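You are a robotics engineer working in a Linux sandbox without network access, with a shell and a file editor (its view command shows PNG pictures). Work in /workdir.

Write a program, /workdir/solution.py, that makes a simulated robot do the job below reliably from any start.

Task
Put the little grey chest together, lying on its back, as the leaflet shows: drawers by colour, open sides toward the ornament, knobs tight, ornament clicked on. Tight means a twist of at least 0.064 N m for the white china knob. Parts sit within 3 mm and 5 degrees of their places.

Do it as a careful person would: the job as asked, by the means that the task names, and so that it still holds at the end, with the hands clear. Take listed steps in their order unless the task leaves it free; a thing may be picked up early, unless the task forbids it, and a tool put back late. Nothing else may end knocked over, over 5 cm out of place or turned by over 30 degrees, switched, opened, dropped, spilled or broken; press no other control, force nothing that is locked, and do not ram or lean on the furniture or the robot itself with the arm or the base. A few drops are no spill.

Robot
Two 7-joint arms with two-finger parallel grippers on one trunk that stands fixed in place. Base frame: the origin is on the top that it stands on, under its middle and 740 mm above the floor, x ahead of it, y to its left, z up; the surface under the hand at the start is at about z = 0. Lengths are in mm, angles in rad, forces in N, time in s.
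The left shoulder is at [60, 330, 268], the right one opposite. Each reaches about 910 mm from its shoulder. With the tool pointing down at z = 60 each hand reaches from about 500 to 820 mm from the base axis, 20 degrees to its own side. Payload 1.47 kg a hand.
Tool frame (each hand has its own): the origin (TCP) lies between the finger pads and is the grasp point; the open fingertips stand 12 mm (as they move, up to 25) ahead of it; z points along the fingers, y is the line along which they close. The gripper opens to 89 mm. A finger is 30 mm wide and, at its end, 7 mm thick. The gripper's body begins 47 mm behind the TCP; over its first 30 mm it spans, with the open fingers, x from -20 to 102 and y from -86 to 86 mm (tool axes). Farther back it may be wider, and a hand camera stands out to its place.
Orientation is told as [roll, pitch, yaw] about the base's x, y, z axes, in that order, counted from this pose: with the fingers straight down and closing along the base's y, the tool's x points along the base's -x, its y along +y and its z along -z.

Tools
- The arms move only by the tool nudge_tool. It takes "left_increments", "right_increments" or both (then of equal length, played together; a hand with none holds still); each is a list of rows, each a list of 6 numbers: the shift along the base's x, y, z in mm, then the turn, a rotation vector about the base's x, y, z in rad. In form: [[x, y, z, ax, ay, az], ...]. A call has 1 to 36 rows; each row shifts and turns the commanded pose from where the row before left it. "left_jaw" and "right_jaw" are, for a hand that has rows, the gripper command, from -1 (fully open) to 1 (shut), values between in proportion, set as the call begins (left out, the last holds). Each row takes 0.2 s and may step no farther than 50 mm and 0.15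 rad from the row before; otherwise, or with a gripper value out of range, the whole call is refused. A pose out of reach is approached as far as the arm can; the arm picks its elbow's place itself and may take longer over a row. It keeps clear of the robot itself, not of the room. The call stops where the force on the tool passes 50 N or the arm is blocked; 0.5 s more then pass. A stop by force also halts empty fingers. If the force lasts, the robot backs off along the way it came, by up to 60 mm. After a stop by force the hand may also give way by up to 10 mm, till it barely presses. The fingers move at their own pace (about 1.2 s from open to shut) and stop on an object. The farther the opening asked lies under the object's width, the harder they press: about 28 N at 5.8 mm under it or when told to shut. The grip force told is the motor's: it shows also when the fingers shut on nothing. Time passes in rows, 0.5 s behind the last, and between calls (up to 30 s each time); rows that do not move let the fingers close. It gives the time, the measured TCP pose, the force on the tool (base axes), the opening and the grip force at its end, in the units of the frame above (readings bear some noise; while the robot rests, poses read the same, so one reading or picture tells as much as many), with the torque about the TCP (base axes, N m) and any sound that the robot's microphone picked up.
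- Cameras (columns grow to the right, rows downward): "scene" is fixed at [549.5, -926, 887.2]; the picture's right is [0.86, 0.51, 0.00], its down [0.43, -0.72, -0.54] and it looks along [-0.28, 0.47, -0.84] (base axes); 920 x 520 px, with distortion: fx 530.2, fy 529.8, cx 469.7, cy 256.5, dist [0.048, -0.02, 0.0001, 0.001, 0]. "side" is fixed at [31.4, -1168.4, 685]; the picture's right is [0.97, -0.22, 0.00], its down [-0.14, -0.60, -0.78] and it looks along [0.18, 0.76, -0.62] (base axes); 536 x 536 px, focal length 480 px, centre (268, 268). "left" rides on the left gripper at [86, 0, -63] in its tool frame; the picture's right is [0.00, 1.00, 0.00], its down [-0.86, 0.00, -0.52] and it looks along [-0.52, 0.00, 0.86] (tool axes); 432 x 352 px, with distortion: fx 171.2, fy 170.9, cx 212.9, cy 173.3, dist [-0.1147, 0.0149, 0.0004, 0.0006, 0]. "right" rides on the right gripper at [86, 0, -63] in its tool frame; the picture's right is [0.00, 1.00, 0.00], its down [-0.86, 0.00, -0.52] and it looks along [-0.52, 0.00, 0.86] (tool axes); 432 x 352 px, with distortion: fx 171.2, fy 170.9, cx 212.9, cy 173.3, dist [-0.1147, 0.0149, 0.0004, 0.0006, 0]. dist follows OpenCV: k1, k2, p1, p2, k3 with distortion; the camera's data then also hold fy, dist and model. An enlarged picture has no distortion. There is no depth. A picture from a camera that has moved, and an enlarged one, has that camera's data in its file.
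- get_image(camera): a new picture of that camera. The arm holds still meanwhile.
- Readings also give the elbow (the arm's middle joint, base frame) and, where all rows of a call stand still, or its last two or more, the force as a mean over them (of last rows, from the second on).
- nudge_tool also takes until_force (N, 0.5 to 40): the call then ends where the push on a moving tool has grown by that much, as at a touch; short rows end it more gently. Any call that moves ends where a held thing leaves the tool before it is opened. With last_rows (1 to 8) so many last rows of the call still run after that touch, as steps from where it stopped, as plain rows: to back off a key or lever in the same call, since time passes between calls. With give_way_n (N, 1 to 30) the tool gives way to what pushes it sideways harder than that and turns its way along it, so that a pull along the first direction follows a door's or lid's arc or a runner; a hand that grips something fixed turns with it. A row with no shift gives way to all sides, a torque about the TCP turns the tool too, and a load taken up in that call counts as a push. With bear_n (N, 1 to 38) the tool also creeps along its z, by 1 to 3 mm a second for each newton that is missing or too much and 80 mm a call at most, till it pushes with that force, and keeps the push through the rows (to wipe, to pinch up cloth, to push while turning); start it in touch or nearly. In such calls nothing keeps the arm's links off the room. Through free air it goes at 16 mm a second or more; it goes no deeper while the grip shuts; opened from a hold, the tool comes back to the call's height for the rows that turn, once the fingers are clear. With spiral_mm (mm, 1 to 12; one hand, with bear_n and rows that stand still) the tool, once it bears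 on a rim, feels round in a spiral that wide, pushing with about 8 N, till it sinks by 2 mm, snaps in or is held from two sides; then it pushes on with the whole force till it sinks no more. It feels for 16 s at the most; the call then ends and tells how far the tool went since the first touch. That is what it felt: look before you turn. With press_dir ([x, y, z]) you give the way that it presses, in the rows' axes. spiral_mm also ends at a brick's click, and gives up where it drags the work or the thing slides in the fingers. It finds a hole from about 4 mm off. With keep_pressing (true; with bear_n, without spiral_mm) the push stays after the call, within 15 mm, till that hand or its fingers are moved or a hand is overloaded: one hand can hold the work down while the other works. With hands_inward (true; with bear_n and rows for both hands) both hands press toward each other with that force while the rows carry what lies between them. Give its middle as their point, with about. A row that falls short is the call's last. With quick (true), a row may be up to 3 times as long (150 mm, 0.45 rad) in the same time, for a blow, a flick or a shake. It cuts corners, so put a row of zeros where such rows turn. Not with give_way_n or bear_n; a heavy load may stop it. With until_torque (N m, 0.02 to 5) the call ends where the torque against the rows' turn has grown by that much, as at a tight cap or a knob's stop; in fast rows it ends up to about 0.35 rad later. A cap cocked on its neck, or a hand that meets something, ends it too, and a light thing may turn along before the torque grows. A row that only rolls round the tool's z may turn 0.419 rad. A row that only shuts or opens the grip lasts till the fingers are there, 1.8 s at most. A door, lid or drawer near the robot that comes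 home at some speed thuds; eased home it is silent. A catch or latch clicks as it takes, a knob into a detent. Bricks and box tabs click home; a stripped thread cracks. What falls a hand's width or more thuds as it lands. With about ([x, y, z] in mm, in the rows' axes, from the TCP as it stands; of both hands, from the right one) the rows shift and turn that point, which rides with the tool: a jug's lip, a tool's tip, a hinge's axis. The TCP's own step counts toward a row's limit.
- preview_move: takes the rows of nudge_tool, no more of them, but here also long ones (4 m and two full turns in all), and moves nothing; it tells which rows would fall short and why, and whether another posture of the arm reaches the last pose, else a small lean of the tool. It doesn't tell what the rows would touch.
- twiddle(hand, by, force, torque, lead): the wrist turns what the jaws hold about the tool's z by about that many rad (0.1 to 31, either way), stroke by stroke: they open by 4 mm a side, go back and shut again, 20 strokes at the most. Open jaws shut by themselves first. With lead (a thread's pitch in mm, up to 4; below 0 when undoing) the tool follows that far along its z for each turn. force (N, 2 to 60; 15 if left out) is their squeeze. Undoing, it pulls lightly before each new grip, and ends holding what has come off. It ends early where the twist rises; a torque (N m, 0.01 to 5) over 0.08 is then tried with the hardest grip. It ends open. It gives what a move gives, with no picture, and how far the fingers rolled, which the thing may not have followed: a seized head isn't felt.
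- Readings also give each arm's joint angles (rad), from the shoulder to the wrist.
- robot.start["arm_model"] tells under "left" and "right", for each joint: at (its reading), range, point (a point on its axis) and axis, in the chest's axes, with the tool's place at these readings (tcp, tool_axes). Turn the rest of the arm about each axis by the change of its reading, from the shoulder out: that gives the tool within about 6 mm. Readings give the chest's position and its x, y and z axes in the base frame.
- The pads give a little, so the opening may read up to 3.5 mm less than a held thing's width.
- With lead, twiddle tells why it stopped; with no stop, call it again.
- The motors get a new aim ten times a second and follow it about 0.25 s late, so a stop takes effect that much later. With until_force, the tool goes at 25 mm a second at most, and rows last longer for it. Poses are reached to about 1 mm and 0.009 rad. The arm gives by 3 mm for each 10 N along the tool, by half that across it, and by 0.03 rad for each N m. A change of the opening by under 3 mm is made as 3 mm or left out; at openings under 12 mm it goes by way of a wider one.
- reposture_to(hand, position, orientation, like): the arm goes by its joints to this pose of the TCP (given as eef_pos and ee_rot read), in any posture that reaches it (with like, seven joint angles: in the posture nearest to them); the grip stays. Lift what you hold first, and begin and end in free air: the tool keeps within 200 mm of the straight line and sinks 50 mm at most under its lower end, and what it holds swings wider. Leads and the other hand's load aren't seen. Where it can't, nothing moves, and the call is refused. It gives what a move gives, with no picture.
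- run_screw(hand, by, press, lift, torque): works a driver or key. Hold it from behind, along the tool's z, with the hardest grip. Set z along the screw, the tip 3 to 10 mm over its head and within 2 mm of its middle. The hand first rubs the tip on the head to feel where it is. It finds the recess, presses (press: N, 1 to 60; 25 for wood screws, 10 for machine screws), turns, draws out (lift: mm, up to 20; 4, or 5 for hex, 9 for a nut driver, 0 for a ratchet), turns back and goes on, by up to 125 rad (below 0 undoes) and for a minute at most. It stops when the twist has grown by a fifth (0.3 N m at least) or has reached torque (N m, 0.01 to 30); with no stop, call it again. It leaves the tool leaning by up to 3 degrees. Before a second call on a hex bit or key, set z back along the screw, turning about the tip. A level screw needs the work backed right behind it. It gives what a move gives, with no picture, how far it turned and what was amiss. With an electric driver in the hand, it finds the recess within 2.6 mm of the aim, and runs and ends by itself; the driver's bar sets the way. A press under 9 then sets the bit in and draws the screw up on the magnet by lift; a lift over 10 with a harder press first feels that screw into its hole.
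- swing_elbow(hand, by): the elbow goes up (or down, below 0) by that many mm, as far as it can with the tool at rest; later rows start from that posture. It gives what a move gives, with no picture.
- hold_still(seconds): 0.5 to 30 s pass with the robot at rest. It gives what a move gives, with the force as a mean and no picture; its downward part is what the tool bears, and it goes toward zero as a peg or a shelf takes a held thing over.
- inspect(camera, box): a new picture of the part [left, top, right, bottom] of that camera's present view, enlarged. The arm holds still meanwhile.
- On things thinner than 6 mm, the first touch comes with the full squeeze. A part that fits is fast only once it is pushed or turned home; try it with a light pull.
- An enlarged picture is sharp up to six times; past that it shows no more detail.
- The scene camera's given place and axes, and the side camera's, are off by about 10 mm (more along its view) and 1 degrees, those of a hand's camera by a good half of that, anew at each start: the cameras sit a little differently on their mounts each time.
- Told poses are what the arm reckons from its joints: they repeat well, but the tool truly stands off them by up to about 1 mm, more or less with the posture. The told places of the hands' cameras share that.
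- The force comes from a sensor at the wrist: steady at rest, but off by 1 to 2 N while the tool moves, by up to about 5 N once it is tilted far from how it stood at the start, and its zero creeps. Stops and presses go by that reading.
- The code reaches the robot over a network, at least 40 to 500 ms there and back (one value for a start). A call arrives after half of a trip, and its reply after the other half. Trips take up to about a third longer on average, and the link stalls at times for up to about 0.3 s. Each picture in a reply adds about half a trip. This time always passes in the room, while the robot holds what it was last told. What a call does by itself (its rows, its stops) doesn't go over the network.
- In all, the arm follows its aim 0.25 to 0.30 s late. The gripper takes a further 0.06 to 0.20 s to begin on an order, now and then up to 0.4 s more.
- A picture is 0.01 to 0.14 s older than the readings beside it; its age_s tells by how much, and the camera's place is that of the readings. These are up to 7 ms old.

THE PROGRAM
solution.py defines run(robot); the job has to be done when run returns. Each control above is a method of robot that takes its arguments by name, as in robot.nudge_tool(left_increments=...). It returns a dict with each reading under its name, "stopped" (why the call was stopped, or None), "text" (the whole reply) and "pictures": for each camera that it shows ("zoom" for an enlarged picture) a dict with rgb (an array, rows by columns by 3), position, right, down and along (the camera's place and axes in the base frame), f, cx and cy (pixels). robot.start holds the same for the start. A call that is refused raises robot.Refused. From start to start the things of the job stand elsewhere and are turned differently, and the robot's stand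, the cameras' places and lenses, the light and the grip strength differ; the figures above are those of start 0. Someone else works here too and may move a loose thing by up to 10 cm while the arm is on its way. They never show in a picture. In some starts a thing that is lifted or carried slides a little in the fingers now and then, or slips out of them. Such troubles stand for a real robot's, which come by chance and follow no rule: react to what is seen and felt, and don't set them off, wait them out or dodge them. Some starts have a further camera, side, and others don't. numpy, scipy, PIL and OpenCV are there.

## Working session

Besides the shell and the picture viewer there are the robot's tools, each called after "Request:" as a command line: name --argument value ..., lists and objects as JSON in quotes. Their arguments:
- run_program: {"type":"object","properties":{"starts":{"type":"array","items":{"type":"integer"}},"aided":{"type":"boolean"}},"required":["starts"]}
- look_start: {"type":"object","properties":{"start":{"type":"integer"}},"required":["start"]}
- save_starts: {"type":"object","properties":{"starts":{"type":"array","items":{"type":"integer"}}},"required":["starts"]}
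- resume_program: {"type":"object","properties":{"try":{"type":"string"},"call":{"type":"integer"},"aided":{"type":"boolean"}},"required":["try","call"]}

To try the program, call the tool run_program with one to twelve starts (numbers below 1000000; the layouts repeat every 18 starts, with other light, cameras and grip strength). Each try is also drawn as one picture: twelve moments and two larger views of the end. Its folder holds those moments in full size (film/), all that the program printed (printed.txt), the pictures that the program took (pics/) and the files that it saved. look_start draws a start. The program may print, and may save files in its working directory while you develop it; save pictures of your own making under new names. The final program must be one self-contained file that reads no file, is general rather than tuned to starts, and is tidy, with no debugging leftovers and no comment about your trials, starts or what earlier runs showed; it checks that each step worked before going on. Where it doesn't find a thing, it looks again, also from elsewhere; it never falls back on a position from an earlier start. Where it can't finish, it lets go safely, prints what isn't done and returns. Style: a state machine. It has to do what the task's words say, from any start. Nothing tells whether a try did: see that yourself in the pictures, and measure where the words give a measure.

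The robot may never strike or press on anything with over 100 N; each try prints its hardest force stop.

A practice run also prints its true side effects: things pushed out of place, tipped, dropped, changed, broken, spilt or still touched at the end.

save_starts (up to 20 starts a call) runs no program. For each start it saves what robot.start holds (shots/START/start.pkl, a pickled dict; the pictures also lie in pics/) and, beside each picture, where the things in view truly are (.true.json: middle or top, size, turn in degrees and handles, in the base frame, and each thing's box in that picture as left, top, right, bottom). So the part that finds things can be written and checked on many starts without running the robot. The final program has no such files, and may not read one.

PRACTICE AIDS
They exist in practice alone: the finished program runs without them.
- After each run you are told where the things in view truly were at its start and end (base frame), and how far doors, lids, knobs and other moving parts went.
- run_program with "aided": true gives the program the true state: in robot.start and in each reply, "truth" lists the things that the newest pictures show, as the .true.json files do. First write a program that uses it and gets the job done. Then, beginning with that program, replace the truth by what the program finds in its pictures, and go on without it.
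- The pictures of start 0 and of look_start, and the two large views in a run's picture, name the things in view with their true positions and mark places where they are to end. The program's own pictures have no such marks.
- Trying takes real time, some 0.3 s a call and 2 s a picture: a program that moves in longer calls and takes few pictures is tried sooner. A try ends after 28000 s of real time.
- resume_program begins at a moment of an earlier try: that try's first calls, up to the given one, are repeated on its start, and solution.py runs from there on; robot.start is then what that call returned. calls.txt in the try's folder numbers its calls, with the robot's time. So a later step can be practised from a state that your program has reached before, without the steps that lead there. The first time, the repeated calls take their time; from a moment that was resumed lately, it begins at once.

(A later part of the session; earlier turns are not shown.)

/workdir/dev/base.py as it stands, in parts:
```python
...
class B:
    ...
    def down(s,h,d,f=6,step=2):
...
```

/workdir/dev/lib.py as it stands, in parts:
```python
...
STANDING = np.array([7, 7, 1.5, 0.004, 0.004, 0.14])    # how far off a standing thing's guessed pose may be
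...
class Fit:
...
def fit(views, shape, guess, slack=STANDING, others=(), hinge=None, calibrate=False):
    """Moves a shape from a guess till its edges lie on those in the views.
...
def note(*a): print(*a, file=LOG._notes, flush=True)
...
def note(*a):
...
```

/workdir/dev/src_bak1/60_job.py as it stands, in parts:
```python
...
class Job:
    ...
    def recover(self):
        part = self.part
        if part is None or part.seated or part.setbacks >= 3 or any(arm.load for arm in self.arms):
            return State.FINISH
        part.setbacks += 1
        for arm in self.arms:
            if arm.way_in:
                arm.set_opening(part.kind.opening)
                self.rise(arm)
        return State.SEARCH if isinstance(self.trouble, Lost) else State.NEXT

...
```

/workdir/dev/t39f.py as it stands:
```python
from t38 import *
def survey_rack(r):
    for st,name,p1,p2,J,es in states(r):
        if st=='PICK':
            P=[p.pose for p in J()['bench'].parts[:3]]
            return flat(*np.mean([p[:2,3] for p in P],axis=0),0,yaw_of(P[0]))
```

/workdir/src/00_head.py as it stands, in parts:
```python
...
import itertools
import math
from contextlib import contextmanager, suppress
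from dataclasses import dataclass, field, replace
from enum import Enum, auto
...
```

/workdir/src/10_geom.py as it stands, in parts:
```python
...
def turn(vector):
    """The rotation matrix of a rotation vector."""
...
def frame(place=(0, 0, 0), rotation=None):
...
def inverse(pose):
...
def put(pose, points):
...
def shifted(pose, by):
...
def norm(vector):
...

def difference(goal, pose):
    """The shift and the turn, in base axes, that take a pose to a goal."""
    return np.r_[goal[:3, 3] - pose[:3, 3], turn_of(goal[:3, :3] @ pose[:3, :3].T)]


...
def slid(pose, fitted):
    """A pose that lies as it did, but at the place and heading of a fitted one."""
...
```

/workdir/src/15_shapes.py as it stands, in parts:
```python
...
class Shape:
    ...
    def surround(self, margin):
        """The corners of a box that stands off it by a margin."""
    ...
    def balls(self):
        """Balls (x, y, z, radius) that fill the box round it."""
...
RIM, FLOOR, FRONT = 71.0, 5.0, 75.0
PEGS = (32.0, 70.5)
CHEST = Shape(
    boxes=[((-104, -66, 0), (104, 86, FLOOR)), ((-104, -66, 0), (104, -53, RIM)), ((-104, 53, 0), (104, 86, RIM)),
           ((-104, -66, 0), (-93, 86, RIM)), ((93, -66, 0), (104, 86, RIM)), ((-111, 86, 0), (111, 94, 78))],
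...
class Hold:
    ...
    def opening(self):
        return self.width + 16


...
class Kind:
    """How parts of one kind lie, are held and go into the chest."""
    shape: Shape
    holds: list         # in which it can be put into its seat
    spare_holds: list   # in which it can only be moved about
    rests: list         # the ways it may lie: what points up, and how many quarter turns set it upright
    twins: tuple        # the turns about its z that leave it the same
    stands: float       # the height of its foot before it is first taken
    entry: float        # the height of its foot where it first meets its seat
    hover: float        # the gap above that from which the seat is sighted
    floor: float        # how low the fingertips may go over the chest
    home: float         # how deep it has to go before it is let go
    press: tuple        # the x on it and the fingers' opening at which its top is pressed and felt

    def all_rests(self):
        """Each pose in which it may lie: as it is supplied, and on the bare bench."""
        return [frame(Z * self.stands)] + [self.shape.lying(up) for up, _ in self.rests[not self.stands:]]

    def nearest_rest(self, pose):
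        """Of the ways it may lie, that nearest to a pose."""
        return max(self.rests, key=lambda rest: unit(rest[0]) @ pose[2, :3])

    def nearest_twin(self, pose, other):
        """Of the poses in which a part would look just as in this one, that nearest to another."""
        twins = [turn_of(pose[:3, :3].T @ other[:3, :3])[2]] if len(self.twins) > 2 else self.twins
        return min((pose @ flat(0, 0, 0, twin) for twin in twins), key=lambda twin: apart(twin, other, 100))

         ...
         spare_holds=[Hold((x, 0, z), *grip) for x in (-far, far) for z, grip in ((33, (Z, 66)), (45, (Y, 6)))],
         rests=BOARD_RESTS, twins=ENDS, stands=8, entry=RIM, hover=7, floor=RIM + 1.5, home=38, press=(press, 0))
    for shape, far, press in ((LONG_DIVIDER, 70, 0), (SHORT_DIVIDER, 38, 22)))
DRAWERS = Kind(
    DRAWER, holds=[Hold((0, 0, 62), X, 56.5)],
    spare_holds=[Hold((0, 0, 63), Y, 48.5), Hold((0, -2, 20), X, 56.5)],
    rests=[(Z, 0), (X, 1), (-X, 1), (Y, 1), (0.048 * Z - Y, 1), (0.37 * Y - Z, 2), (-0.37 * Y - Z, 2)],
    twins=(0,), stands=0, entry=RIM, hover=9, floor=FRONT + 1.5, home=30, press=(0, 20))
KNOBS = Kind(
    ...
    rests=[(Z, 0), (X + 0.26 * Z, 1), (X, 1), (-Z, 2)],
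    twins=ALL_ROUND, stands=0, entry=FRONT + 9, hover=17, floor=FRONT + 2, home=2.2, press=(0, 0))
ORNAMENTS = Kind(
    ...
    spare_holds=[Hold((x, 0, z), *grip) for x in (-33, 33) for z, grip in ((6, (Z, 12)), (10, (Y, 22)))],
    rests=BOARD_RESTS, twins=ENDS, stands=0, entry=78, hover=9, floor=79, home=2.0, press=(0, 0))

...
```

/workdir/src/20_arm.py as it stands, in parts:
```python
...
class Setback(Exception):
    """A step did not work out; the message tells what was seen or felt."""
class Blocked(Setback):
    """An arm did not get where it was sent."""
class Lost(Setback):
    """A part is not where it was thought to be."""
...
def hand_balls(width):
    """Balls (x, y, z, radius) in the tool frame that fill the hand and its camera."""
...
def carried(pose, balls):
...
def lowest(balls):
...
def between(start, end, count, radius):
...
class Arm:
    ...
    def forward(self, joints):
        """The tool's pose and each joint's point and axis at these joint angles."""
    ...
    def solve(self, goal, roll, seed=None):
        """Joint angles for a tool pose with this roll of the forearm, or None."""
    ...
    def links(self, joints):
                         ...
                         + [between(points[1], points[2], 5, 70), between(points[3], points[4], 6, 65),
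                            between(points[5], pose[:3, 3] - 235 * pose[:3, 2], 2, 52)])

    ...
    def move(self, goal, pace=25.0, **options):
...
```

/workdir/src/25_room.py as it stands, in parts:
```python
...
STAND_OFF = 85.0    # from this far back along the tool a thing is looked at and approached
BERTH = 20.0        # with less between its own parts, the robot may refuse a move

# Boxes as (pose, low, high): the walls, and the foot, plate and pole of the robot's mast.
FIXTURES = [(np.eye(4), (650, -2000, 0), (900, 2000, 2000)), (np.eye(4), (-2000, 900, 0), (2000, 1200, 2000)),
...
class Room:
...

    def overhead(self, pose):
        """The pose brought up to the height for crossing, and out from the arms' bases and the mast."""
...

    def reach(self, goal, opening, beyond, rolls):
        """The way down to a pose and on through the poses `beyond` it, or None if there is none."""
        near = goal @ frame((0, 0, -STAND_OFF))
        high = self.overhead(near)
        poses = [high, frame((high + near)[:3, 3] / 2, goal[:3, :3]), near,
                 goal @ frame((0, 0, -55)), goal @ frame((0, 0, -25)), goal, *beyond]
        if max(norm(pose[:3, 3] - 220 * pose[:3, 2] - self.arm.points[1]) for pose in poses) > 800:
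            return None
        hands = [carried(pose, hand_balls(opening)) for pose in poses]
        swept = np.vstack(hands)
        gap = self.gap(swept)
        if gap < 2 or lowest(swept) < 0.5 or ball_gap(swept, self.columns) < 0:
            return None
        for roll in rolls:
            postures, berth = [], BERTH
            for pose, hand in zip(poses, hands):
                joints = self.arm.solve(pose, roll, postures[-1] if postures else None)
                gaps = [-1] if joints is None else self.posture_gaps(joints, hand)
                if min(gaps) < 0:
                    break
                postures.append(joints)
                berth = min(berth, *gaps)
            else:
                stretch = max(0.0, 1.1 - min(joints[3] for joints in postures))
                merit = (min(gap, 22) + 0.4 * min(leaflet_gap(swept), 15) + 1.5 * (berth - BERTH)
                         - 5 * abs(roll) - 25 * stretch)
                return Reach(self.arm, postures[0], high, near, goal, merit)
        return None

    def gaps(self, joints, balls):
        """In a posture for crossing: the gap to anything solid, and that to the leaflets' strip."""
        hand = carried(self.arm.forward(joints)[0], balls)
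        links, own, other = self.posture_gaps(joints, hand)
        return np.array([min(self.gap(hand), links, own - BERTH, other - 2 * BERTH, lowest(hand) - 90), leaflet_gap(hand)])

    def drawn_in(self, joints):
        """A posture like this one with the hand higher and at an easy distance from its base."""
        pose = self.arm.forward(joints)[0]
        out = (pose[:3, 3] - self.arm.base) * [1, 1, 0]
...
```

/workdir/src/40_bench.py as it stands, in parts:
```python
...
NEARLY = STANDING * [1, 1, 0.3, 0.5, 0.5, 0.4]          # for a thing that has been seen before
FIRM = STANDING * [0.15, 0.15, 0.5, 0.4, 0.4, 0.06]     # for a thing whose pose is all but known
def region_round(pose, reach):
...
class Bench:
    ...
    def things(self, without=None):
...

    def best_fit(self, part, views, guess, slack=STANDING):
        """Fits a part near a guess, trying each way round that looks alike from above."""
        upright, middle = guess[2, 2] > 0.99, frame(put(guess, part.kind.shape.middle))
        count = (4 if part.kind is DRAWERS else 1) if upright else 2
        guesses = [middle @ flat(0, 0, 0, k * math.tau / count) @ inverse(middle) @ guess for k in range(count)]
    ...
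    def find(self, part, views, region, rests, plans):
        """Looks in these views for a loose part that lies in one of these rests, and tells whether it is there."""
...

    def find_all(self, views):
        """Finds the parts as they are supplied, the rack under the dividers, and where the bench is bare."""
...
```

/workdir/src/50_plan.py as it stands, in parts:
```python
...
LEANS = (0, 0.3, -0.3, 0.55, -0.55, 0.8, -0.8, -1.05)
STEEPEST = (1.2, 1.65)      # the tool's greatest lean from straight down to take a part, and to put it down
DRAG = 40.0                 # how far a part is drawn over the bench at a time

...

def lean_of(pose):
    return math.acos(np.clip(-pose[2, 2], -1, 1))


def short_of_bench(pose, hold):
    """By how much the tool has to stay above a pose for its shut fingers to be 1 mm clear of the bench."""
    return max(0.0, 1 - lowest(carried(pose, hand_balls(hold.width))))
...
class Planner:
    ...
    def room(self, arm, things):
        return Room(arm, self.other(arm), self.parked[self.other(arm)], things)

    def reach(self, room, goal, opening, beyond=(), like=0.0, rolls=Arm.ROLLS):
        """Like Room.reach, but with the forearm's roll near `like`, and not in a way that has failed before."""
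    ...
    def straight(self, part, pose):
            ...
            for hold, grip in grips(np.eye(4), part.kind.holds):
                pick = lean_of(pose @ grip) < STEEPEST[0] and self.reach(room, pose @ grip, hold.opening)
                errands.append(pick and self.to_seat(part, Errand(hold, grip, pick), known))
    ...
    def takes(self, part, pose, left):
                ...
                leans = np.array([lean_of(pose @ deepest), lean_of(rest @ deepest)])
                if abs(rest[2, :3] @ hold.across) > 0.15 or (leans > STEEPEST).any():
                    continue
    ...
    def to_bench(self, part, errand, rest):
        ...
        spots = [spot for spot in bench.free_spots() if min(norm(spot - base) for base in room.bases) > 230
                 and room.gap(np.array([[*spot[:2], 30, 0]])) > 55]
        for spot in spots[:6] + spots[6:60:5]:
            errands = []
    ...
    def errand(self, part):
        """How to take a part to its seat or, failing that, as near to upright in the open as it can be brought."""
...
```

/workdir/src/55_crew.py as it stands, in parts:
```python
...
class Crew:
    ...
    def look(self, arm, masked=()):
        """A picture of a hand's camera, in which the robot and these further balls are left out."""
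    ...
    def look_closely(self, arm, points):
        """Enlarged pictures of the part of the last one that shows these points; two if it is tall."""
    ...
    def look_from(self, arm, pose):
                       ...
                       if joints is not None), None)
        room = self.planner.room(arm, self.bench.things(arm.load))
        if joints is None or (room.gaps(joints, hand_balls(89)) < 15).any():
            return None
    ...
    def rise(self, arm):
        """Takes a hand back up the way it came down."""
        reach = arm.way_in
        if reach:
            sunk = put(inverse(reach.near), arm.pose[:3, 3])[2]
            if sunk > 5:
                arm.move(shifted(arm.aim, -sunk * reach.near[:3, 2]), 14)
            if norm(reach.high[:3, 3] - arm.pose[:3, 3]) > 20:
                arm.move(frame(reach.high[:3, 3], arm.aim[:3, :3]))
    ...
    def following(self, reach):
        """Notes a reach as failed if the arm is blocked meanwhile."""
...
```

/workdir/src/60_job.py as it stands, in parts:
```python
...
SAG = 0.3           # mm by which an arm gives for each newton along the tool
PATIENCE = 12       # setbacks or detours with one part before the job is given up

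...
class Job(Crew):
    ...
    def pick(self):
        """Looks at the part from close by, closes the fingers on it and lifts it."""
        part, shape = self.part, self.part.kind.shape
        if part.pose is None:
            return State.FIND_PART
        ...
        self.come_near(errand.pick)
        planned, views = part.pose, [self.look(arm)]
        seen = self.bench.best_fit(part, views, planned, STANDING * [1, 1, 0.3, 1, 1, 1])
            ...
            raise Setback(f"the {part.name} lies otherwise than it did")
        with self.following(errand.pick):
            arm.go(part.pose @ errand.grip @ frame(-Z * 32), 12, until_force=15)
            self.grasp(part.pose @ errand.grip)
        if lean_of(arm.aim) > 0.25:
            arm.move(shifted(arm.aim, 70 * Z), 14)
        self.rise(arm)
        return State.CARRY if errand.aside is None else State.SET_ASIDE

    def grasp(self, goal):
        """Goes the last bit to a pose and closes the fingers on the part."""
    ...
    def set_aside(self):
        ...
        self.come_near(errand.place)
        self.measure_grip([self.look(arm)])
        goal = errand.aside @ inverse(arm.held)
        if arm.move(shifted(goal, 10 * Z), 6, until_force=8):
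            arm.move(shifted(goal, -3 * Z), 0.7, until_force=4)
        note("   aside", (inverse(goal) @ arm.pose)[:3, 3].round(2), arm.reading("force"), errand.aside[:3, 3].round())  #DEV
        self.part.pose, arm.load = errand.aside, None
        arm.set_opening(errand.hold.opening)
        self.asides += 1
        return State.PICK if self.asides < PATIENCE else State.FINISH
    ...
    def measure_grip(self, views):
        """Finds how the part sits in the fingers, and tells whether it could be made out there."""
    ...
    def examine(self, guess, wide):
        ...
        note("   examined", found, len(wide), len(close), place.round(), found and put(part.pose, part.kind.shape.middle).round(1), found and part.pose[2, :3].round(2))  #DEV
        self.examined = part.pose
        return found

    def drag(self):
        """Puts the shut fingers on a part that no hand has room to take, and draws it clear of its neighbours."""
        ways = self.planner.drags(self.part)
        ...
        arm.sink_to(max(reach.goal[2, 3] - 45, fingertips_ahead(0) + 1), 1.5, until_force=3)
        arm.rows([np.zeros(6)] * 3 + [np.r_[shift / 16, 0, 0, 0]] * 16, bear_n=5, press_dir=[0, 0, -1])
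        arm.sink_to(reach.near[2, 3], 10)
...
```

```bash
cd /workdir && cat dev/build.py dev/ed.py dev/p_stress.py dev/show.py dev/stops.py dev/t42.py dev/t23.py; ls dev
```

```text
"""build.py dev|lib|final [extra.py ...] [RUN:call:STATE]"""
import sys,glob,pickle,base64
parts=sorted(glob.glob('/workdir/src/*.py'))
mode=sys.argv[1] if len(sys.argv)>1 else 'dev'
txt=''.join(open(p).read() for p in parts)
wrap=open('/workdir/dev/wrap.py').read()
open('/workdir/dev/lib.py','w').write(txt+wrap+'\ndef note(*a):\n    if NOTES: print(*a)\nNOTES=False\n')
for extra in sys.argv[2:]:
    if ':' in extra:
        run,call,state=extra.split(':'); data=pickle.load(open(f'/workdir/runs/{run}/snaps.pkl','rb'))[int(call),state]
        txt+=f'\nRESUME=({call},{state!r},{base64.b64encode(data).decode()!r})\n'
    else: txt+='\n'+open(extra).read()
if mode=='dev': txt+=wrap
elif mode!='lib': txt=''.join(l for l in txt.splitlines(True) if not l.rstrip().endswith('#DEV'))
compile(txt,'solution.py','exec')
if mode!='lib': open('/workdir/solution.py','w').write(txt)
print(len(txt.splitlines()),'lines')
def sub(p,*pairs):
    p='/workdir/src/'+p; s=open(p).read()
    for a,b in zip(pairs[::2],pairs[1::2]):
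        assert s.count(a)==1,(p,a,s.count(a)); s=s.replace(a,b)
    open(p,'w').write(s)
def between(p,a,b,new):
    p='/workdir/src/'+p; s=open(p).read(); i=s.index(a); j=s.index(b,i) if b else len(s)
    open(p,'w').write(s[:i]+new+s[j:])
import random
WHICH = range(0, 9)
class StressJob(Job):
    """Drops each part once (or twice) on purpose."""
    def next(self):
        state = Job.next(self)
        if self.part is not None:
            i = self.bench.parts.index(self.part)
            if i > max(WHICH): self.part = None; return State.FINISH
            self.to_drop = (random.random() < (1 if i < 3 else 0.67)) if i in WHICH else 0
        return state
    def rise(self, arm):
        if arm.load and getattr(self, 'to_drop', 0):
            self.to_drop -= 1
            i = self.bench.parts.index(self.part)
            h = random.uniform(50, 170) if i >= 3 else random.uniform(80, 170)
            n = int(h // 14)
            arm.rows([[0, 0, 14, 0, 0, 0]] * n)
            if i < 3:
                out = unit((arm.pose[:3, 3] - arm.base) * [1, 1, 0])
                side = np.r_[np.random.normal(0, 22, 2), 0] + out * random.uniform(0, 30)
                arm.step(np.r_[side, 0, 0, 0], 14)
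            side = (np.random.normal(0, 4, 2) if h > 110 else np.zeros(2))
            part, arm.load = arm.load, None
            arm.rows([[*side, 14, 0, 0, 0]] * 3, arm.width + 8)
            note('   DROP', self.part.name, round(h))
            arm.load = part
            arm.rows([[0] * 6] * 8, 0)
        Job.rise(self, arm)
def _run(robot):
    job = StressJob(robot); seed = int(abs(job.arms[0].pose[0, 3] * 1000 + job.arms[1].pose[1, 3] * 77)) % 100000; random.seed(seed); np.random.seed(seed)
    job.run()
import sys,re
run,pat=sys.argv[1],sys.argv[2]; on=False
for l in open(f'/workdir/runs/{run}/notes.txt'):
    m=re.match(r'\[(\d+)s n(\d+) c(\d+).*\] (\w+) (.*)',l)
    if m:
        on=bool(re.search(pat,m[5]))
        if on and m[4] not in('RECOVER','NEXT'): print(f'[{m[1]}s n{m[2]} c{m[3]}] {m[4]}')
    elif on and not re.match(r'\s+(anyhow|held|chest|aimed|first|down|press)' if len(sys.argv)<4 else sys.argv[3],l): print(re.sub(r' +',' ',l.rstrip()).replace('0.','.')[:150])
import json,sys,numpy as np
from scipy.spatial.transform import Rotation
np.set_printoptions(suppress=True,precision=2,linewidth=200)
def show(run,a,b):
    for l in open(f'/workdir/runs/{run}/log.jsonl'):
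        d=json.loads(l); r=d['reply']
        if a<=d['n']<=b and d['name'] in('nudge_tool','reposture_to') and 'text' in r:
            k=d['kw']; h=k.get('hand') or ('left' if 'left_increments' in k else 'right')
            if not (r['stopped'] and k.get('until_force',99)>6.5 or 'leant' in r['text'] or 'short' in r['text'].split('truth')[0]): continue
            R=Rotation.from_euler('xyz',r[h+'_ee_rot']).as_matrix()*[-1,1,-1]
            print(d['n'],d['name'][:5],h[0],np.round(r[h+'_eef_pos']),'x',R[:,0],'z',R[:,2],'F',r[h+'_force'],'w',r[h+'_width'],np.round(r[h+'_joint angles'],2),'el',np.round(r[h+'_elbow']), np.sum(k.get(h+'_increments',[[0]*6]),axis=0)[:3].round(),' | '.join(x.replace('the force on the tool','F').replace('stopped in ','') for x in r['text'].split('\n') if not x.startswith('truth') and ('leant' in x or 'stopped' in x or 'heard' in x or 'short' in x))[:110])
show(sys.argv[1],int(sys.argv[2]),int(sys.argv[3]))
from benches import *
rng=np.random.default_rng(int(sys.argv[3]) if len(sys.argv)>3 else 0)
def about(p,shape,rot): return p@frame(shape.middle,turn(rot))@frame(-shape.middle)
def sample(B,PL,p,mode):
    shape=p.kind.shape; room=PL.room(PL.arms[0],B.things(p))
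    if mode in('lean','out','lean2'):
        nb=B.parts[B.parts.index(p)+1].pose; s=np.sign(put(inverse(p.pose),nb[:3,3])[1])
        if mode!='out':
            q=about(p.pose,shape,-s*X*np.radians(43)); return shifted(q,put(p.pose,[40*(mode=='lean2'),s*9,38])-put(q,shape.middle))
        q=about(p.pose,shape,s*X*np.radians(112)); return shifted(q,put(p.pose,[0,-s*27,7.2])-put(q,shape.middle))
    for _ in range(300):
        up=[u for u,t in p.kind.rests if t>0 and not(abs(u[0])==1 and p.kind not in(DRAWERS,KNOBS)) and not(p.kind is DRAWERS and t==2)]
        q=flat(*(p.pose[:2,3]+rng.normal(0,90 if k<3 else 55,2)),0,rng.uniform(0,6.28))@shape.lying(up[rng.integers(len(up))])
        b=carried(q,shape.balls()); b[:,3]=0
        if room.gap(b)>0 and b[:,0].max()<490 and b[:,0].min()>-40 and min(np.hypot(*(b[:,:2]-a.base[:2]).T).min() for a in PL.arms)>65: return q
modes={'board':[(0,'out'),(0,'flat'),(1,'lean2'),(1,'flat'),(2,'flat')],'drawer':[(k,'r') for k in range(3,9)],'knob':[(k,'r') for k in range(9,16)]}[sys.argv[2]]
for run in SURVEYS[int(sys.argv[1])::2]:
    if run.endswith('30'): continue
    s=run[-2:]+' '; t=time.time()
    for k,mode in modes:
        B,arms,PL,start=bench_of(run)
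        for p in B.parts[:k]: p.seated=True
        p=B.parts[k]; p.pose=sample(B,PL,p,mode); s+=f'| {mode[:2]} '
        if p.pose is None: continue
        for _ in range(6):
            try: e=PL.errand(p)
            except Setback as x: s+=f'NONE{put(p.pose,p.kind.shape.middle)[:2].round().astype(int).tolist()}d{len(PL.drags(p))} '; break
            s+=e.pick.arm.name[0]+f'{e.pick.merit:.0f}'+('*' if abs(e.pick.joints[4])>2 else '')
            if e.aside is None: s+=' '; break
            p.pose=e.aside; s+=f'>{p.kind.nearest_rest(p.pose)[1]}'
    print(s,f't{time.time()-t:.0f}',flush=True)
from util import *
import re
np.set_printoptions(suppress=True,linewidth=200,precision=2)
def states(run):
    snaps=pickle.load(open(f'/workdir/runs/{run}/snaps.pkl','rb'))
    L=re.findall(r'\[\d+s n(\d+) c(\d+) r\d+\] (\w+) ?(.*)',open(f'/workdir/runs/{run}/notes.txt').read())
    for i,((n,c,st,name),(n2,*_)) in enumerate(zip(L,L[1:])):
        yield st,name,L[i-1][2],L[i-2][2],(lambda c=c,st=st:lib._thaw(snaps[int(c),st],None)),(lambda n=n,n2=n2:load('/workdir/runs/'+run,lambda e:int(n)<e['n']<=int(n2)))
def orn(a,b,h): return Shape(boxes=[((-a,-b,0),(a,b,h))],lines=prism([(0,0),(a,0),(a,h),(0,h)],b))
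if __name__=='__main__':
  G=[]
  for run in ['020_start48','020_start37','020_start39']:
    k=0
    for st,name,p1,p2,J,es in states(run):
        if name=='ornament' and st=='AIM' and p1=='CARRY' and p2=='PICK' and k<3:
            k+=1; J=J(); es=es(); arm=J['arm']; e=[e for e in es if e['kind']=='zoom'][0]
            T=toolpose(e['state'],arm.name); G.append((run[-2:],[mkview(e,arm.mount)],T,arm.held))
  pickle.dump(G,open('/tmp/G.pkl','wb'))
  for dims in ((49.75,10.7,11),(50,11,11),(50,11,12),(50,10.8,12),(50,11,13)):
    S=orn(*dims); print(dims)
    for r,V,T,held in G:
        hinge=T@frame(Z*(fingertips_ahead(22)-6))
        f=fit(V,S,T@held,np.array([2.1,2.1,.05,.001,.001,.004]),hinge=hinge); v=V[0]
        E=Edges(v,v.pose,S,f.pose,(),f.pose); o,c=E.nearest(1.5); p,t=outline(v,v.pose,S,f.pose,()); near=np.sign((inverse(f.pose)@v.pose)[0,3])
        def m(mask,ax): 
            mask=mask&(c>.3); return np.median((o/E.by_pose[:,ax]*np.sign(p[:,ax]))[mask]) if mask.sum()>1 else np.nan
        ends=abs(t[:,1])>.9; side=(abs(t[:,0])>.9)&(p[:,2]>5)
        g=fit(V,S,f.pose,np.array([3,.5,3,.001,.002,.004]),hinge=hinge)
        with np.errstate(all='ignore'): print('  ',r,np.array([m(ends&(p[:,0]*near>0)&(p[:,2]<1),0),m(ends&(p[:,0]*near>0)&(p[:,2]>1),0),m(ends&(p[:,0]*near<0),0),(m(side&(p[:,0]*near>0)&(p[:,1]>0),1)+m(side&(p[:,0]*near>0)&(p[:,1]<0),1))/2,(m(side&(p[:,0]*near<0)&(p[:,1]>0),1)+m(side&(p[:,0]*near<0)&(p[:,1]<0),1))/2]),round(f.support,2),difference(inverse(T)@f.pose,held)[:3],difference(inverse(T)@g.pose,held)[:3],round(g.support,2))
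base.py
benches.py
bound.pkl
build.py
calls.py
col.py
drops.py
dump.py
ed.py
good_022.py
kin.py
leaf.py
lib.py
load.py
m6.npy
meas.py
mont.py
p1.py
p2.py
p_drop.py
p_stress.py
p_up.py
pics.py
probe.py
show.py
slips.py
src_bak1
src_bak2
st.py
stops.py
t10.py
t11.py
t12.py
t13.py
t14.py
t15.py
t16.py
t17.py
t18.py
t19.py
t2.py
t20.py
t21.py
t22.py
t23.py
t24.py
t25.py
t26.py
t27.py
t28.py
t3.py
t30.py
t31.py
t32.py
t33.py
t34.py
t35.py
t36.py
t37.py
t38.py
t39.py
t39f.py
t4.py
t40.py
t41.py
t42.py
t43.py
t5.py
t6.py
t7.py
t8.py
t9.py
tile.py
tr.py
truth0.pkl
util.py
wrap.py
```

```bash
cd /workdir && ls runs | tr '\n' ' '; cat dev/leaf.py dev/benches.py dev/t10.py; cp -r src dev/src_bak3; ls runs/024_start2 runs/024_start2/film | head -40
```

```text
002_start6 003_start1 004_start0 005_start6 006_start6 007_start6 008_start6 009_start6 010_start6 011_start6 012_start6 013_start10 014_start18 014_start19 014_start20 014_start21 014_start22 014_start23 014_start24 014_start25 014_start26 015_start27 015_start28 015_start29 015_start30 015_start31 015_start32 015_start33 015_start34 015_start35 016_start38 016_start42 016_start46 016_start53 017_start46 018_start38 018_start42 018_start46 018_start53 019_start0 019_start3 020_start37 020_start39 020_start40 020_start48 021_start39 022_start41 022_start43 022_start44 022_start45 022_start47 022_start49 022_start50 022_start51 023_start0 023_start12 023_start13 023_start16 023_start3 023_start5 023_start7 023_start9 024_start1 024_start10 024_start11 024_start14 024_start2 024_start4 024_start6 024_start8 import pickle,json,numpy as np,cv2,sys
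sys.path.insert(0,'dev')
from meas import *
tiles=[]
for s in range(18):
    st=pickle.load(open(f'shots/{s}/start.pkl','rb'))
    T={}
    for c in ('scene','side','left','right'):
        j=json.load(open(f'shots/{s}/pics/000_{c}.true.json'))
        for t in (j['things'] if isinstance(j,dict) else j): T[(t['name'],tuple(t['centre']))]=t
    ch=[t for t in T.values() if 'chest' in t['name']][0]
    for c in ('scene',):
        v=View(st['pictures'][c])
        # plane leaning
        ys=np.arange(ch['centre'][1]+220,ch['centre'][1]-220,-1.0); hs=np.arange(260,-20,-1.0)
        Y,H=np.meshgrid(ys,hs)
        X=np.stack([500+H.ravel()*np.sin(.5),Y.ravel(),H.ravel()*np.cos(.5)],1)
        u=v.proj(X,np.zeros(6)).reshape(Y.shape+(2,)).astype(np.float32)
        im=cv2.remap(v.rgb[...,::-1].copy(),u[...,0],u[...,1],cv2.INTER_CUBIC)
        cv2.putText(im,str(s),(5,20),0,.7,(0,0,255),2)
        tiles.append(im)
cv2.imwrite('v/leafs.png',np.vstack([np.hstack(tiles[i:i+4]+[np.zeros_like(tiles[0])]*(4-len(tiles[i:i+4]))) for i in range(0,18,4)]))
from t5 import *
from util import _R
def bench_of(run):
    B=Bench([np.array([60,330,0.]),np.array([60,-330,0.])]); B.chest,poses,B.rack,B.floor_plan,B.bare,start=pickle.load(open(run+'/bench.pkl','rb'))
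    for p,q in zip(B.parts,poses): p.pose=q
    arms=[Arm(_R(start),n) for n in('left','right')]
    return B,arms,Planner(arms,B),start
from benches import *
from util import _R
for run in SURVEYS[int(sys.argv[1])::2]:
    B,arms,PL,start=bench_of(run); t=time.time()
    s=f'{run[-2:]} ({B.chest[0,3]:.0f},{B.chest[1,3]:.0f}) '
    def ways(arm,a,b,part,held):
        arm.reply=dict(start); arm.reply[arm.name+'_joint angles']=a
        balls=hand_balls(40)
        if held is not None: balls=np.vstack([balls,np.c_[put(held,part.kind.shape.corners),np.zeros(8)]])
        w=next(PL.room(arm,B.things(part)).ways(b,balls),None)
        return 'X' if w is None else '' if len(w)==1 else 'v'
    at={a:PL.parked[a] for a in arms}
    for p in B.parts:
        for _ in range(2):
            try: e=PL.errand(p)
            except Setback as x: s+=f'[NONE {p.name} {p.pose[:2,3].round()}] '; break
            a=e.pick.arm; w=ways(a,at[a],e.pick.joints,p,None)+ways(a,e.pick.joints,e.place.joints,p,inverse(e.grip)); at={x:PL.parked[x] for x in arms}; at[a]=e.place.joints
            f=lambda r: f'{r.merit:.0f}'+('*' if abs(r.joints[4])>2 else '' if r.joints[4]==0 else "'")
            s+=a.name[0]+f(e.pick)+'/'+f(e.place)+w
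            if e.aside is None: s+=' '; break
            s+=f'[{p.pose[0,3]:.0f},{p.pose[1,3]:.0f} l{lean_of(e.pick.goal):.2f}]>'; p.pose=e.aside
        p.seated=True
    print(s,f't{time.time()-t:.0f}',flush=True)
runs/024_start2:
calls.txt
film
film.png
log.jsonl
notes.txt
pics
printed.txt
snaps.pkl
solution.py

runs/024_start2/film:
00_0s.png
01_16s.png
02_36s.png
03_62s.png
04_81s.png
05_99s.png
06_134s.png
07_160s.png
08_191s.png
09_235s.png
10_276s.png
11_319s.png
```

View /workdir/start0/pics/000_scene.png

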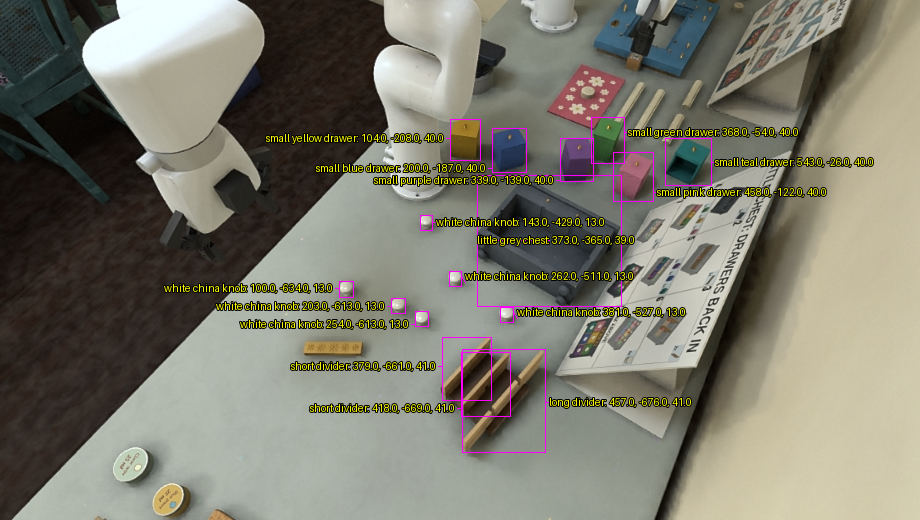

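```bash
cd /workdir && cat > /tmp/e1.py <<'EOF'
from dev.ed import *
sub('00_head.py','import math\n','import math\nimport warnings\n',
 'from scipy.spatial.transform import Rotation\n','from scipy.spatial.transform import Rotation\n\nwarnings.filterwarnings("ignore", "Gimbal lock")\n')
sub('10_geom.py','def difference(goal, pose):','''def lean_of(pose):
    """How far a tool leans from straight down."""
    return math.acos(np.clip(-pose[2, 2], -1, 1))


def difference(goal, pose):''')
sub('50_plan.py','''def lean_of(pose):
    return math.acos(np.clip(-pose[2, 2], -1, 1))


''','')
sub('20_arm.py','''                            between(points[5], pose[:3, 3] - 235 * pose[:3, 2], 2, 52)])''',
'''                            between(points[5] - 35 * axes[5], points[5] + 35 * axes[5], 2, 50),
                            between(points[5], pose[:3, 3] - 235 * pose[:3, 2], 2, 52)])''')
between('25_room.py','# Boxes as (pose','    def overhead','''# Boxes as (pose, low, high): the walls, and the foot, plate, pole and head of the robot's mast.
POLE = frame((0, 0, 100), turn(Y * -0.2))
FIXTURES = [(np.eye(4), (650, -2000, 0), (900, 2000, 2000)), (np.eye(4), (-2000, 900, 0), (2000, 1200, 2000)),
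            (np.eye(4), (-46, -46, 0), (46, 46, 85)), (np.eye(4), (-120, -31, 83), (66, 31, 106)),
            (POLE, (-18, -18, 0), (18, 18, 900)), (POLE, (-70, -70, 600), (70, 70, 900))]


def ball_gap(balls, others):
    apart = np.linalg.norm(balls[:, None, :3] - others[None, :, :3], axis=2)
    return (apart - balls[:, None, 3] - others[None, :, 3]).min()


@dataclass
class Reach:
    """An arm's way down to a pose: high above the bench, then just short of the pose, then at it."""
    arm: Arm
    joints: np.ndarray      # the posture at `high`
    high: np.ndarray
    goal: np.ndarray
    merit: float

    @property
    def way_out(self):
        """A load comes and goes straight from above, empty fingers along themselves."""
        return Z if self.arm.load else -self.goal[:3, 2]

    @property
    def near(self):
        return shifted(self.goal, STAND_OFF * self.way_out)


class Room:
    """What one arm has to keep clear of: the fixtures, these (shape, pose) things, itself and the other arm."""

    def __init__(self, arm, other, other_joints, things, chest):
        self.arm, self.bases, self.chest = arm, (arm.base, other.base), chest
        self.columns = np.vstack([arm.column, other.column]) + [0, 0, 0, 23]
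        self.other = np.vstack([other.column, other.links(other_joints),
                                carried(other.forward(other_joints)[0], hand_balls(89))])
        boxes = FIXTURES + [(pose, *box) for shape, pose in things for box in shape.boxes]
        self.frames = np.array([inverse(pose) for pose, _, _ in boxes])
        self.low, self.high = (np.array([box[k] for box in boxes], float)[:, None] for k in (1, 2))

    def gap(self, balls):
        local = balls[:, :3] @ self.frames[:, :3, :3].transpose(0, 2, 1) + self.frames[:, None, :3, 3]
        out = np.maximum(self.low - local, local - self.high)
        away = np.linalg.norm(np.maximum(out, 0), axis=2) + np.minimum(out.max(axis=2), 0)
        return (away - balls[:, 3]).min()

    def leaflet_gap(self, balls):
        """How far balls are from the strip along the wall where leaflets may lean; it is narrowest by the chest."""
        x, y, z, radius = balls.T
        foot = 380 if self.chest is None else np.interp(abs(y - self.chest[1, 3]), (280, 360), (470, 380))
        return (np.maximum((foot - x) * 0.87 + z * 0.5, z - 280) - radius).min()

    def posture_gaps(self, joints, hand):
        """The gaps between the arm's links and things, the hand and its own arm, and the two arms."""
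        links = self.arm.links(joints)
        return (min(self.gap(links), lowest(links) - 35),
                min(ball_gap(hand, np.vstack([self.columns, links[:9]])), 250 * (3.1 - joints[3])),
                ball_gap(np.vstack([hand, links]), self.other))

''')
between('25_room.py','    def reach(self','    def drawn_in','''    def reach(self, goal, opening, beyond, rolls):
        """The way down to a pose and on through the poses `beyond` it, or None if there is none."""
        high, leaning = self.overhead(goal @ frame(-Z * STAND_OFF)), lean_of(goal) > 0.25
        stages = [[shifted(goal, away * way_out) for away in (25, 55, STAND_OFF)]
                  for way_out in (-goal[:3, 2], Z)[:1 + leaning]]
        stages = [poses + [frame((high + poses[-1])[:3, 3] / 2, goal[:3, :3])] for poses in stages]
        poses = [high, *stages[0][::-1], goal, *beyond, *sum(stages[1:], [])]
        if max(norm(pose[:3, 3] - 220 * pose[:3, 2] - self.arm.points[1]) for pose in poses) > 800:
            return None
        hands = [carried(pose, hand_balls(opening)) for pose in poses]
        swept = np.vstack(hands)
        gap, strip = self.gap(swept), self.leaflet_gap(swept)
        if (gap < 2 or self.gap(carried(goal, hand_balls(max(opening - 2 * CLEARANCE, 0)))) < 0 or lowest(swept) < 0.5
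                or ball_gap(swept, self.columns) < 0):
            return None
        for roll in rolls:
            postures, berth = [], BERTH
            for pose, hand in zip(poses, hands):
                joints = self.arm.solve(pose, roll, postures[-1] if postures else None)
                gaps = [-1] if joints is None else self.posture_gaps(joints, hand)
                if min(gaps) < 0 or leaning and self.leaflet_gap(np.vstack([hand[:5], self.arm.links(joints)])) < -10:
                    break
                postures.append(joints)
                berth = min(berth, *gaps)
            else:
                stretch = max(0.0, 1.1 - min(joints[3] for joints in postures))
                merit = min(gap, 22) + 0.4 * min(strip, 15) + 1.5 * (berth - BERTH) - 5 * abs(roll) - 25 * stretch
                return Reach(self.arm, postures[0], high, goal, merit)
        return None

    def gaps(self, joints, balls):
        """In a posture for crossing: the gap to anything solid, and that to the leaflets' strip."""
        hand = carried(self.arm.forward(joints)[0], balls)
        links, own, other = self.posture_gaps(joints, hand)
        return np.array([min(self.gap(hand), links, own - BERTH, other - 2 * BERTH, lowest(hand) - 90),
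                         self.leaflet_gap(np.vstack([hand, self.arm.links(joints)]))])

''')
sub('15_shapes.py','return self.width + 16','return self.width + 2 * CLEARANCE',
 'PEGS = (32.0, 70.5)\n','PEGS = (32.0, 70.5)\nCLEARANCE = 8.0     # between a part and each finger as they come round it\n',
 '''    press: tuple        # the x on it and the fingers' opening at which its top is pressed and felt
''','''    press: tuple        # the x on it and the fingers' opening at which its top is pressed and felt
    steepest: tuple     # the tool's greatest lean from straight down to take it, and to put it down
''',
 '''floor=RIM + 1.5, home=38, press=(press, 0))''','''floor=RIM + 1.5, home=38, press=(press, 0),
         steepest=(1.2, 1.6))''',
 'home=30, press=(0, 20))','home=30, press=(0, 20), steepest=(1.15, 1.15))',
 '''home=2.2, press=(0, 0))''','''home=2.2, press=(0, 0),
    steepest=(1.15, 1.15))''',
 'home=2.0, press=(0, 0))','home=2.0, press=(0, 0), steepest=(1.2, 1.6))')
sub('50_plan.py','''STEEPEST = (1.2, 1.65)      # the tool's greatest lean from straight down to take a part, and to put it down
DRAG = 40.0                 # how''','''DRAG = 40.0     # how''',
 'self.parked[self.other(arm)], things)','self.parked[self.other(arm)], things, self.bench.chest)',
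 'pick = lean_of(pose @ grip) < STEEPEST[0] and self','pick = lean_of(pose @ grip) < part.kind.steepest[0] and self',
 '(leans > STEEPEST)','(leans > kind.steepest)',
 '''                 and room.gap(np.array([[*spot[:2], 30, 0]])) > 55]''',
 '''                 and room.gap(np.array([[*spot[:2], 30, 0]])) > 55
                 and all(norm((old.goal[:3, 3] - spot)[:2]) > 80 for old in self.failed)]''')
sub('55_crew.py','self.bench.things(arm.load))\n        balls','self.bench.things(arm.load), self.bench.chest)\n        balls',
'''            sunk = put(inverse(reach.near), arm.pose[:3, 3])[2]
            if sunk > 5:
                arm.move(shifted(arm.aim, -sunk * reach.near[:3, 2]), 14)
''','''            sunk = reach.way_out @ (reach.near - arm.pose)[:3, 3]
            if sunk > 5:
                arm.move(shifted(arm.aim, sunk * reach.way_out), 14)
''','"""Takes a hand back up the way it came down."""','"""Takes a hand back up from the bench."""')
sub('60_job.py','''        if lean_of(arm.aim) > 0.25:
            arm.move(shifted(arm.aim, 70 * Z), 14)
''','','PATIENCE = 12 ','PATIENCE = 20 ',
'''        self.measure_grip([self.look(arm)])
        goal = errand.aside @ inverse(arm.held)
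        if arm.move(shifted(goal, 10 * Z), 6, until_force=8):
            arm.move(shifted(goal, -3 * Z), 0.7, until_force=4)
''','''        goal = errand.aside @ inverse(arm.held)
        with self.following(errand.place):
            if arm.move(shifted(goal, 10 * Z), 6, until_force=6):
                arm.move(shifted(goal, -5 * Z), 0.7, until_force=3)
            if apart(goal, arm.pose, 0) > 16:
                raise Blocked(f"the {self.part.name} meets something before it is down")
''','bear_n=5, press_dir','bear_n=3, press_dir')
between('60_job.py','        planned, views = part.pose, [self.look(arm)]','        with self.following(errand.pick):','''        planned = part.pose
        self.sight_part()
        if apart(part.pose, planned, 60) > 18:
            raise Setback(f"the {part.name} lies otherwise than it did")
''')
sub('60_job.py','''        part, shape = self.part, self.part.kind.shape
        if part.pose is None:''','''        part = self.part
        if part.pose is None:''',
'''    def grasp(self, goal):''','''    def sight_part(self):
        """Measures how the part lies, from where the hand stands off from it."""
        arm, part, shape, last = self.arm, self.part, self.part.kind.shape, self.part.pose
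        views, examined = [self.look(arm)], last is self.examined
        seen = self.bench.best_fit(part, views, last, STANDING * [1, 1, 0.3, 1, 1, 1], sure=examined or last[2, 2] < 0.99)
        note("   seen", round(seen.support, 2), seen.count, difference(seen.pose, last).round(3))  #DEV
        if seen.support > 0.7:
            part.pose = seen.pose
        elif not examined and not self.bench.find(part, views, region_round(last, 190),
                                                  [shifted(last, put(last, shape.middle) * [-1, -1, 0])], {}):
            raise Lost(f"the {part.name} is not where it was")
        views += self.look_closely(arm, put(part.pose, shape.surround(14)))
        seen = Fit(part.pose)
        for slack in (NEARLY, NEARLY, FIRM):
            seen = fit(views, shape, seen.pose, slack, self.bench.things(part))
        note("   close", round(seen.support, 2), seen.count, difference(seen.pose, part.pose).round(3))  #DEV
        if seen.support < (0.5 if examined else 0.7):
            raise Lost(f"what lies there does not look like the {part.name}")
        part.pose = part.kind.nearest_twin(slid(part.pose, seen.pose), last)
        self.examined = part.pose if examined else None

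    def grasp(self, goal):''',
'''        self.examined = part.pose
        return found
''','''        self.examined = part.pose
        if found:
            self.bench.follow_neighbours(part, wide + close)
        return found
''')
sub('40_bench.py','''    def best_fit(self, part, views, guess, slack=STANDING):
        """Fits a part near a guess, trying each way round that looks alike from above."""''','''    def best_fit(self, part, views, guess, slack=STANDING, sure=False):
        """Fits a part near a guess; unless `sure`, it tries each way round that looks alike from above."""''',
 'count = (4 if part.kind is DRAWERS else 1) if upright else 2','count = 1 if sure else (4 if part.kind is DRAWERS else 1) if upright else 2',
'''    def find_all(self, views):''','''    def follow_neighbours(self, part, views):
        """Fits anew what lies near a part, which may have pushed it as it fell."""
        for other in self.parts:
            if other is not part and not other.seated and other.pose is not None and apart(other.pose, part.pose, 0) < 160:
                seen = self.best_fit(other, views, other.pose, STANDING * [1.5, 1.5, 0.3, 1, 1, 1], sure=True)
                note("   neighbour", other.name, round(seen.support, 2), difference(seen.pose, other.pose).round(2))  #DEV
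                other.pose = seen.pose if seen.support > 0.6 else other.pose

    def find_all(self, views):''')
EOF
python /tmp/e1.py 2>&1 || PYTHONPATH=. python /tmp/e1.py; python dev/build.py lib; grep -h "close" runs/02[02]*/notes.txt runs/01[5-9]*/notes.txt | awk '$1=="close"{print $2}' | sort -n | uniq -c | head -30
```

```text
2058 lines
      1 0.41
      1 0.42
      2 0.43
      1 0.44
      3 0.45
      1 0.47
      1 0.49
      2 0.51
      1 0.77
      1 0.79
      2 0.82
      2 0.84
      3 0.85
      1 0.86
      2 0.87
      5 0.88
      8 0.89
      2 0.9
      9 0.91
      6 0.92
     11 0.93
      9 0.94
     17 0.95
     13 0.96
      9 0.97
      8 0.98
      7 0.99
      2 1.0
```

```bash
cd /workdir && grep -l "close 0.[45]" runs/02[02]*/notes.txt runs/01[5-9]*/notes.txt; cat dev/util.py dev/t41.py dev/wrap.py
```

```text
runs/022_start45/notes.txt
from load import *
import lib
from lib import *
from tile import tile
import pickle,time
class _R:
    def __init__(s,st): s.start=st
def arms_at(start,state):
    A=[Arm(_R(start),n) for n in('left','right')]
    for a in A: a.reply=state
    return A
def balls_at(start,state): return np.vstack([a.body() for a in arms_at(start,state)])
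def mkview(e,mount=np.eye(4),start=None):
    return View(e['pic'],mount,balls_at(start or e['start'],e['state']))
def draw(v,items,k=2,others=(),crop=None):
    im=cv2.resize(np.clip(v.image,0,255).astype(np.uint8),None,fx=k,fy=k,interpolation=cv2.INTER_CUBIC)
    allu=[]
    for shape,pose in items:
        E=Edges(v,v.pose,shape,pose,[o for o in others if o[1] is not pose],pose)
        if not len(E.pixels): continue
        o,c=E.nearest(.8); ok=(c>.25)&(abs(o)<2.5*np.hypot(.35,.12*E.scale)); allu.append(E.pixels)
        for u,g in zip(E.pixels,ok): cv2.circle(im,tuple(int(x) for x in ((u+.5)*k-.5)*16),20,(0,255,0) if g else (255,0,0),-1,cv2.LINE_AA,4)
    if crop and allu:
        u=np.vstack(allu)*k; c=(u.min(0)+u.max(0))/2; h=max((u.max(0)-u.min(0)).max()/2+15,60)
        im=cv2.getRectSubPix(im,(int(h*2.45),int(h*2)),tuple(c))
    return im
def pstr(T): return f'{T[:3,3].round(2)} rot {Rotation.from_matrix(T[:3,:3]).as_euler("xyz").round(4)}'
def mstr(M): return f'{M[:3,3].round(2)} {(turn_of(M[:3,:3])*1e3).round(1)}'
from t38 import *
from t39f import survey_rack
lib.NOTES=len(sys.argv)>2
for r,n,h,t,d,J,es in drops(RUNS,sys.argv[1]):
    J=J(); es=es(); part=J['part']; bench=J['bench']; shape=part.kind.shape
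    if not t: continue
    at=np.array(t['centre']); last=frame(at-np.array(d.strip('[]').split(),float))
    W=vs(J,[e for e in es if e['kind']!='zoom']); zoom=vs(J,[e for e in es if e['kind']=='zoom']); t0=time.time()
    C=list(itertools.islice(bench.candidates(part,W[:2],region_round(last,260),part.kind.all_rests(),{},.6),6))
    k=[i for i,(s,f) in enumerate(C) if norm((put(f.pose,shape.middle)-at)[:2])<25]
    if not k or not zoom: print(r[9:],n[:8],'not a candidate',at,t.get('tilt'),len(zoom),[round(s,2) for s,f in C]); continue
    s,f=C[k[0]]; wide=[v for v in W if v.sees(at[None])[0]]
    ok=bench.make_out(part,wide,zoom,f.pose)
    print(r[9:],n[:8],'rank',k[0],round(s,2),round(f.support,2),'true',t.get('tilt',0),t['yaw'],'fit',ok and (round(np.degrees(np.arccos(np.clip(part.pose[2,2],-1,1)))),(put(part.pose,shape.middle)-at).round(1).tolist()),len(wide),round(time.time()-t0),'s',flush=True)


# ---- dev only: call log ----
import json as _json, time as _time, traceback as _tb, pickle as _pk, io as _io, base64 as _b64, zlib as _zl
np.set_printoptions(suppress=True, linewidth=250, precision=3, legacy='1.25') if np.__version__ >= '2' else np.set_printoptions(suppress=True, linewidth=250, precision=3)
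class _Logged:
    def __init__(s, robot):
        s._r = robot; s.start = robot.start; s.Refused = robot.Refused; s._f = open('log.jsonl', 'w'); s._n = 0; s._ok = 0; s.clock = robot.start['clock']
        s._t0 = _time.time(); s.truth = robot.start.get('truth'); s._put('start', {}, robot.start, 0); s._notes = open('notes.txt', 'w'); s._snaps = {}
    def _put(s, name, kw, r, dt):
        d = {k: v for k, v in r.items() if k not in ('pictures',)}
        d['pictures'] = {c: {k: v for k, v in p.items() if k != 'rgb'} for c, p in (r.get('pictures') or {}).items()}
        if r.get('truth'): s.truth = r['truth']
        s.clock = r.get('clock', s.clock)
        s._f.write(_json.dumps(dict(n=s._n, name=name, kw=kw, reply=d, dt=round(dt, 2), t=round(_time.time() - s._t0, 1)), default=lambda o: o.tolist() if hasattr(o, 'tolist') else str(o)) + '\n'); s._f.flush()
    def __getattr__(s, name):
        def call(**kw):
            t = _time.time(); s._n += 1
            try: r = getattr(s._r, name)(**kw)
            except s.Refused as e:
                s._put(name, kw, {'refused': str(e)}, _time.time() - t); raise
            s._ok += 1; s._put(name, kw, r, _time.time() - t); return r
        return call
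def note(*a): print(*a, file=LOG._notes, flush=True)
def _consts(): return {k: v for k, v in globals().items() if isinstance(v, (Kind, Shape))}
def _freeze(job):
    names = {id(v): k for k, v in _consts().items()}
    class P(_pk.Pickler):
        def persistent_id(s, o):
            if id(o) in names: return names[id(o)]
            if o is job.robot: return 'robot'
            if isinstance(o, (View, BaseException)) or (isinstance(o, dict) and 'rgb' in o): return 'none'
            if isinstance(o, type) and globals().get(o.__name__) is o: return 'class ' + o.__name__
    f = _io.BytesIO(); P(f).dump(job.__dict__); return _zl.compress(f.getvalue())
def _thaw(data, robot):
    class U(_pk.Unpickler):
        def persistent_load(s, k): return robot if k == 'robot' else None if k == 'none' else globals()[k.split()[-1]]
    return U(_io.BytesIO(_zl.decompress(data))).load()
def snapshot(job, state):
    note(f"[{LOG.clock:.0f}s n{LOG._n} c{LOG._ok} r{_time.time() - LOG._t0:.0f}] {state.name}", job.part.name if job.part else "")
    LOG._snaps[LOG._ok, state.name] = _freeze(job)
    _pk.dump(LOG._snaps, open('snaps.pkl', 'wb'))
_run = globals().get('_run', run)
def run(robot):
    global LOG
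    LOG = _Logged(robot)
    try:
        if 'RESUME' in globals():
            LOG._ok = RESUME[0]; job = Job(LOG); job.__dict__.update(_thaw(_b64.b64decode(RESUME[2]), LOG))
            for arm in job.arms: arm.reply = robot.start if 'left_eef_pos' in robot.start else arm.reply
            globals().get('probe', lambda job, state: job.run(state))(job, State[RESUME[1]])
        else: _run(LOG)
    except Exception: print(_tb.format_exc()); note(_tb.format_exc())
    print('real time', round(_time.time() - LOG._t0), 'calls', LOG._n)
```

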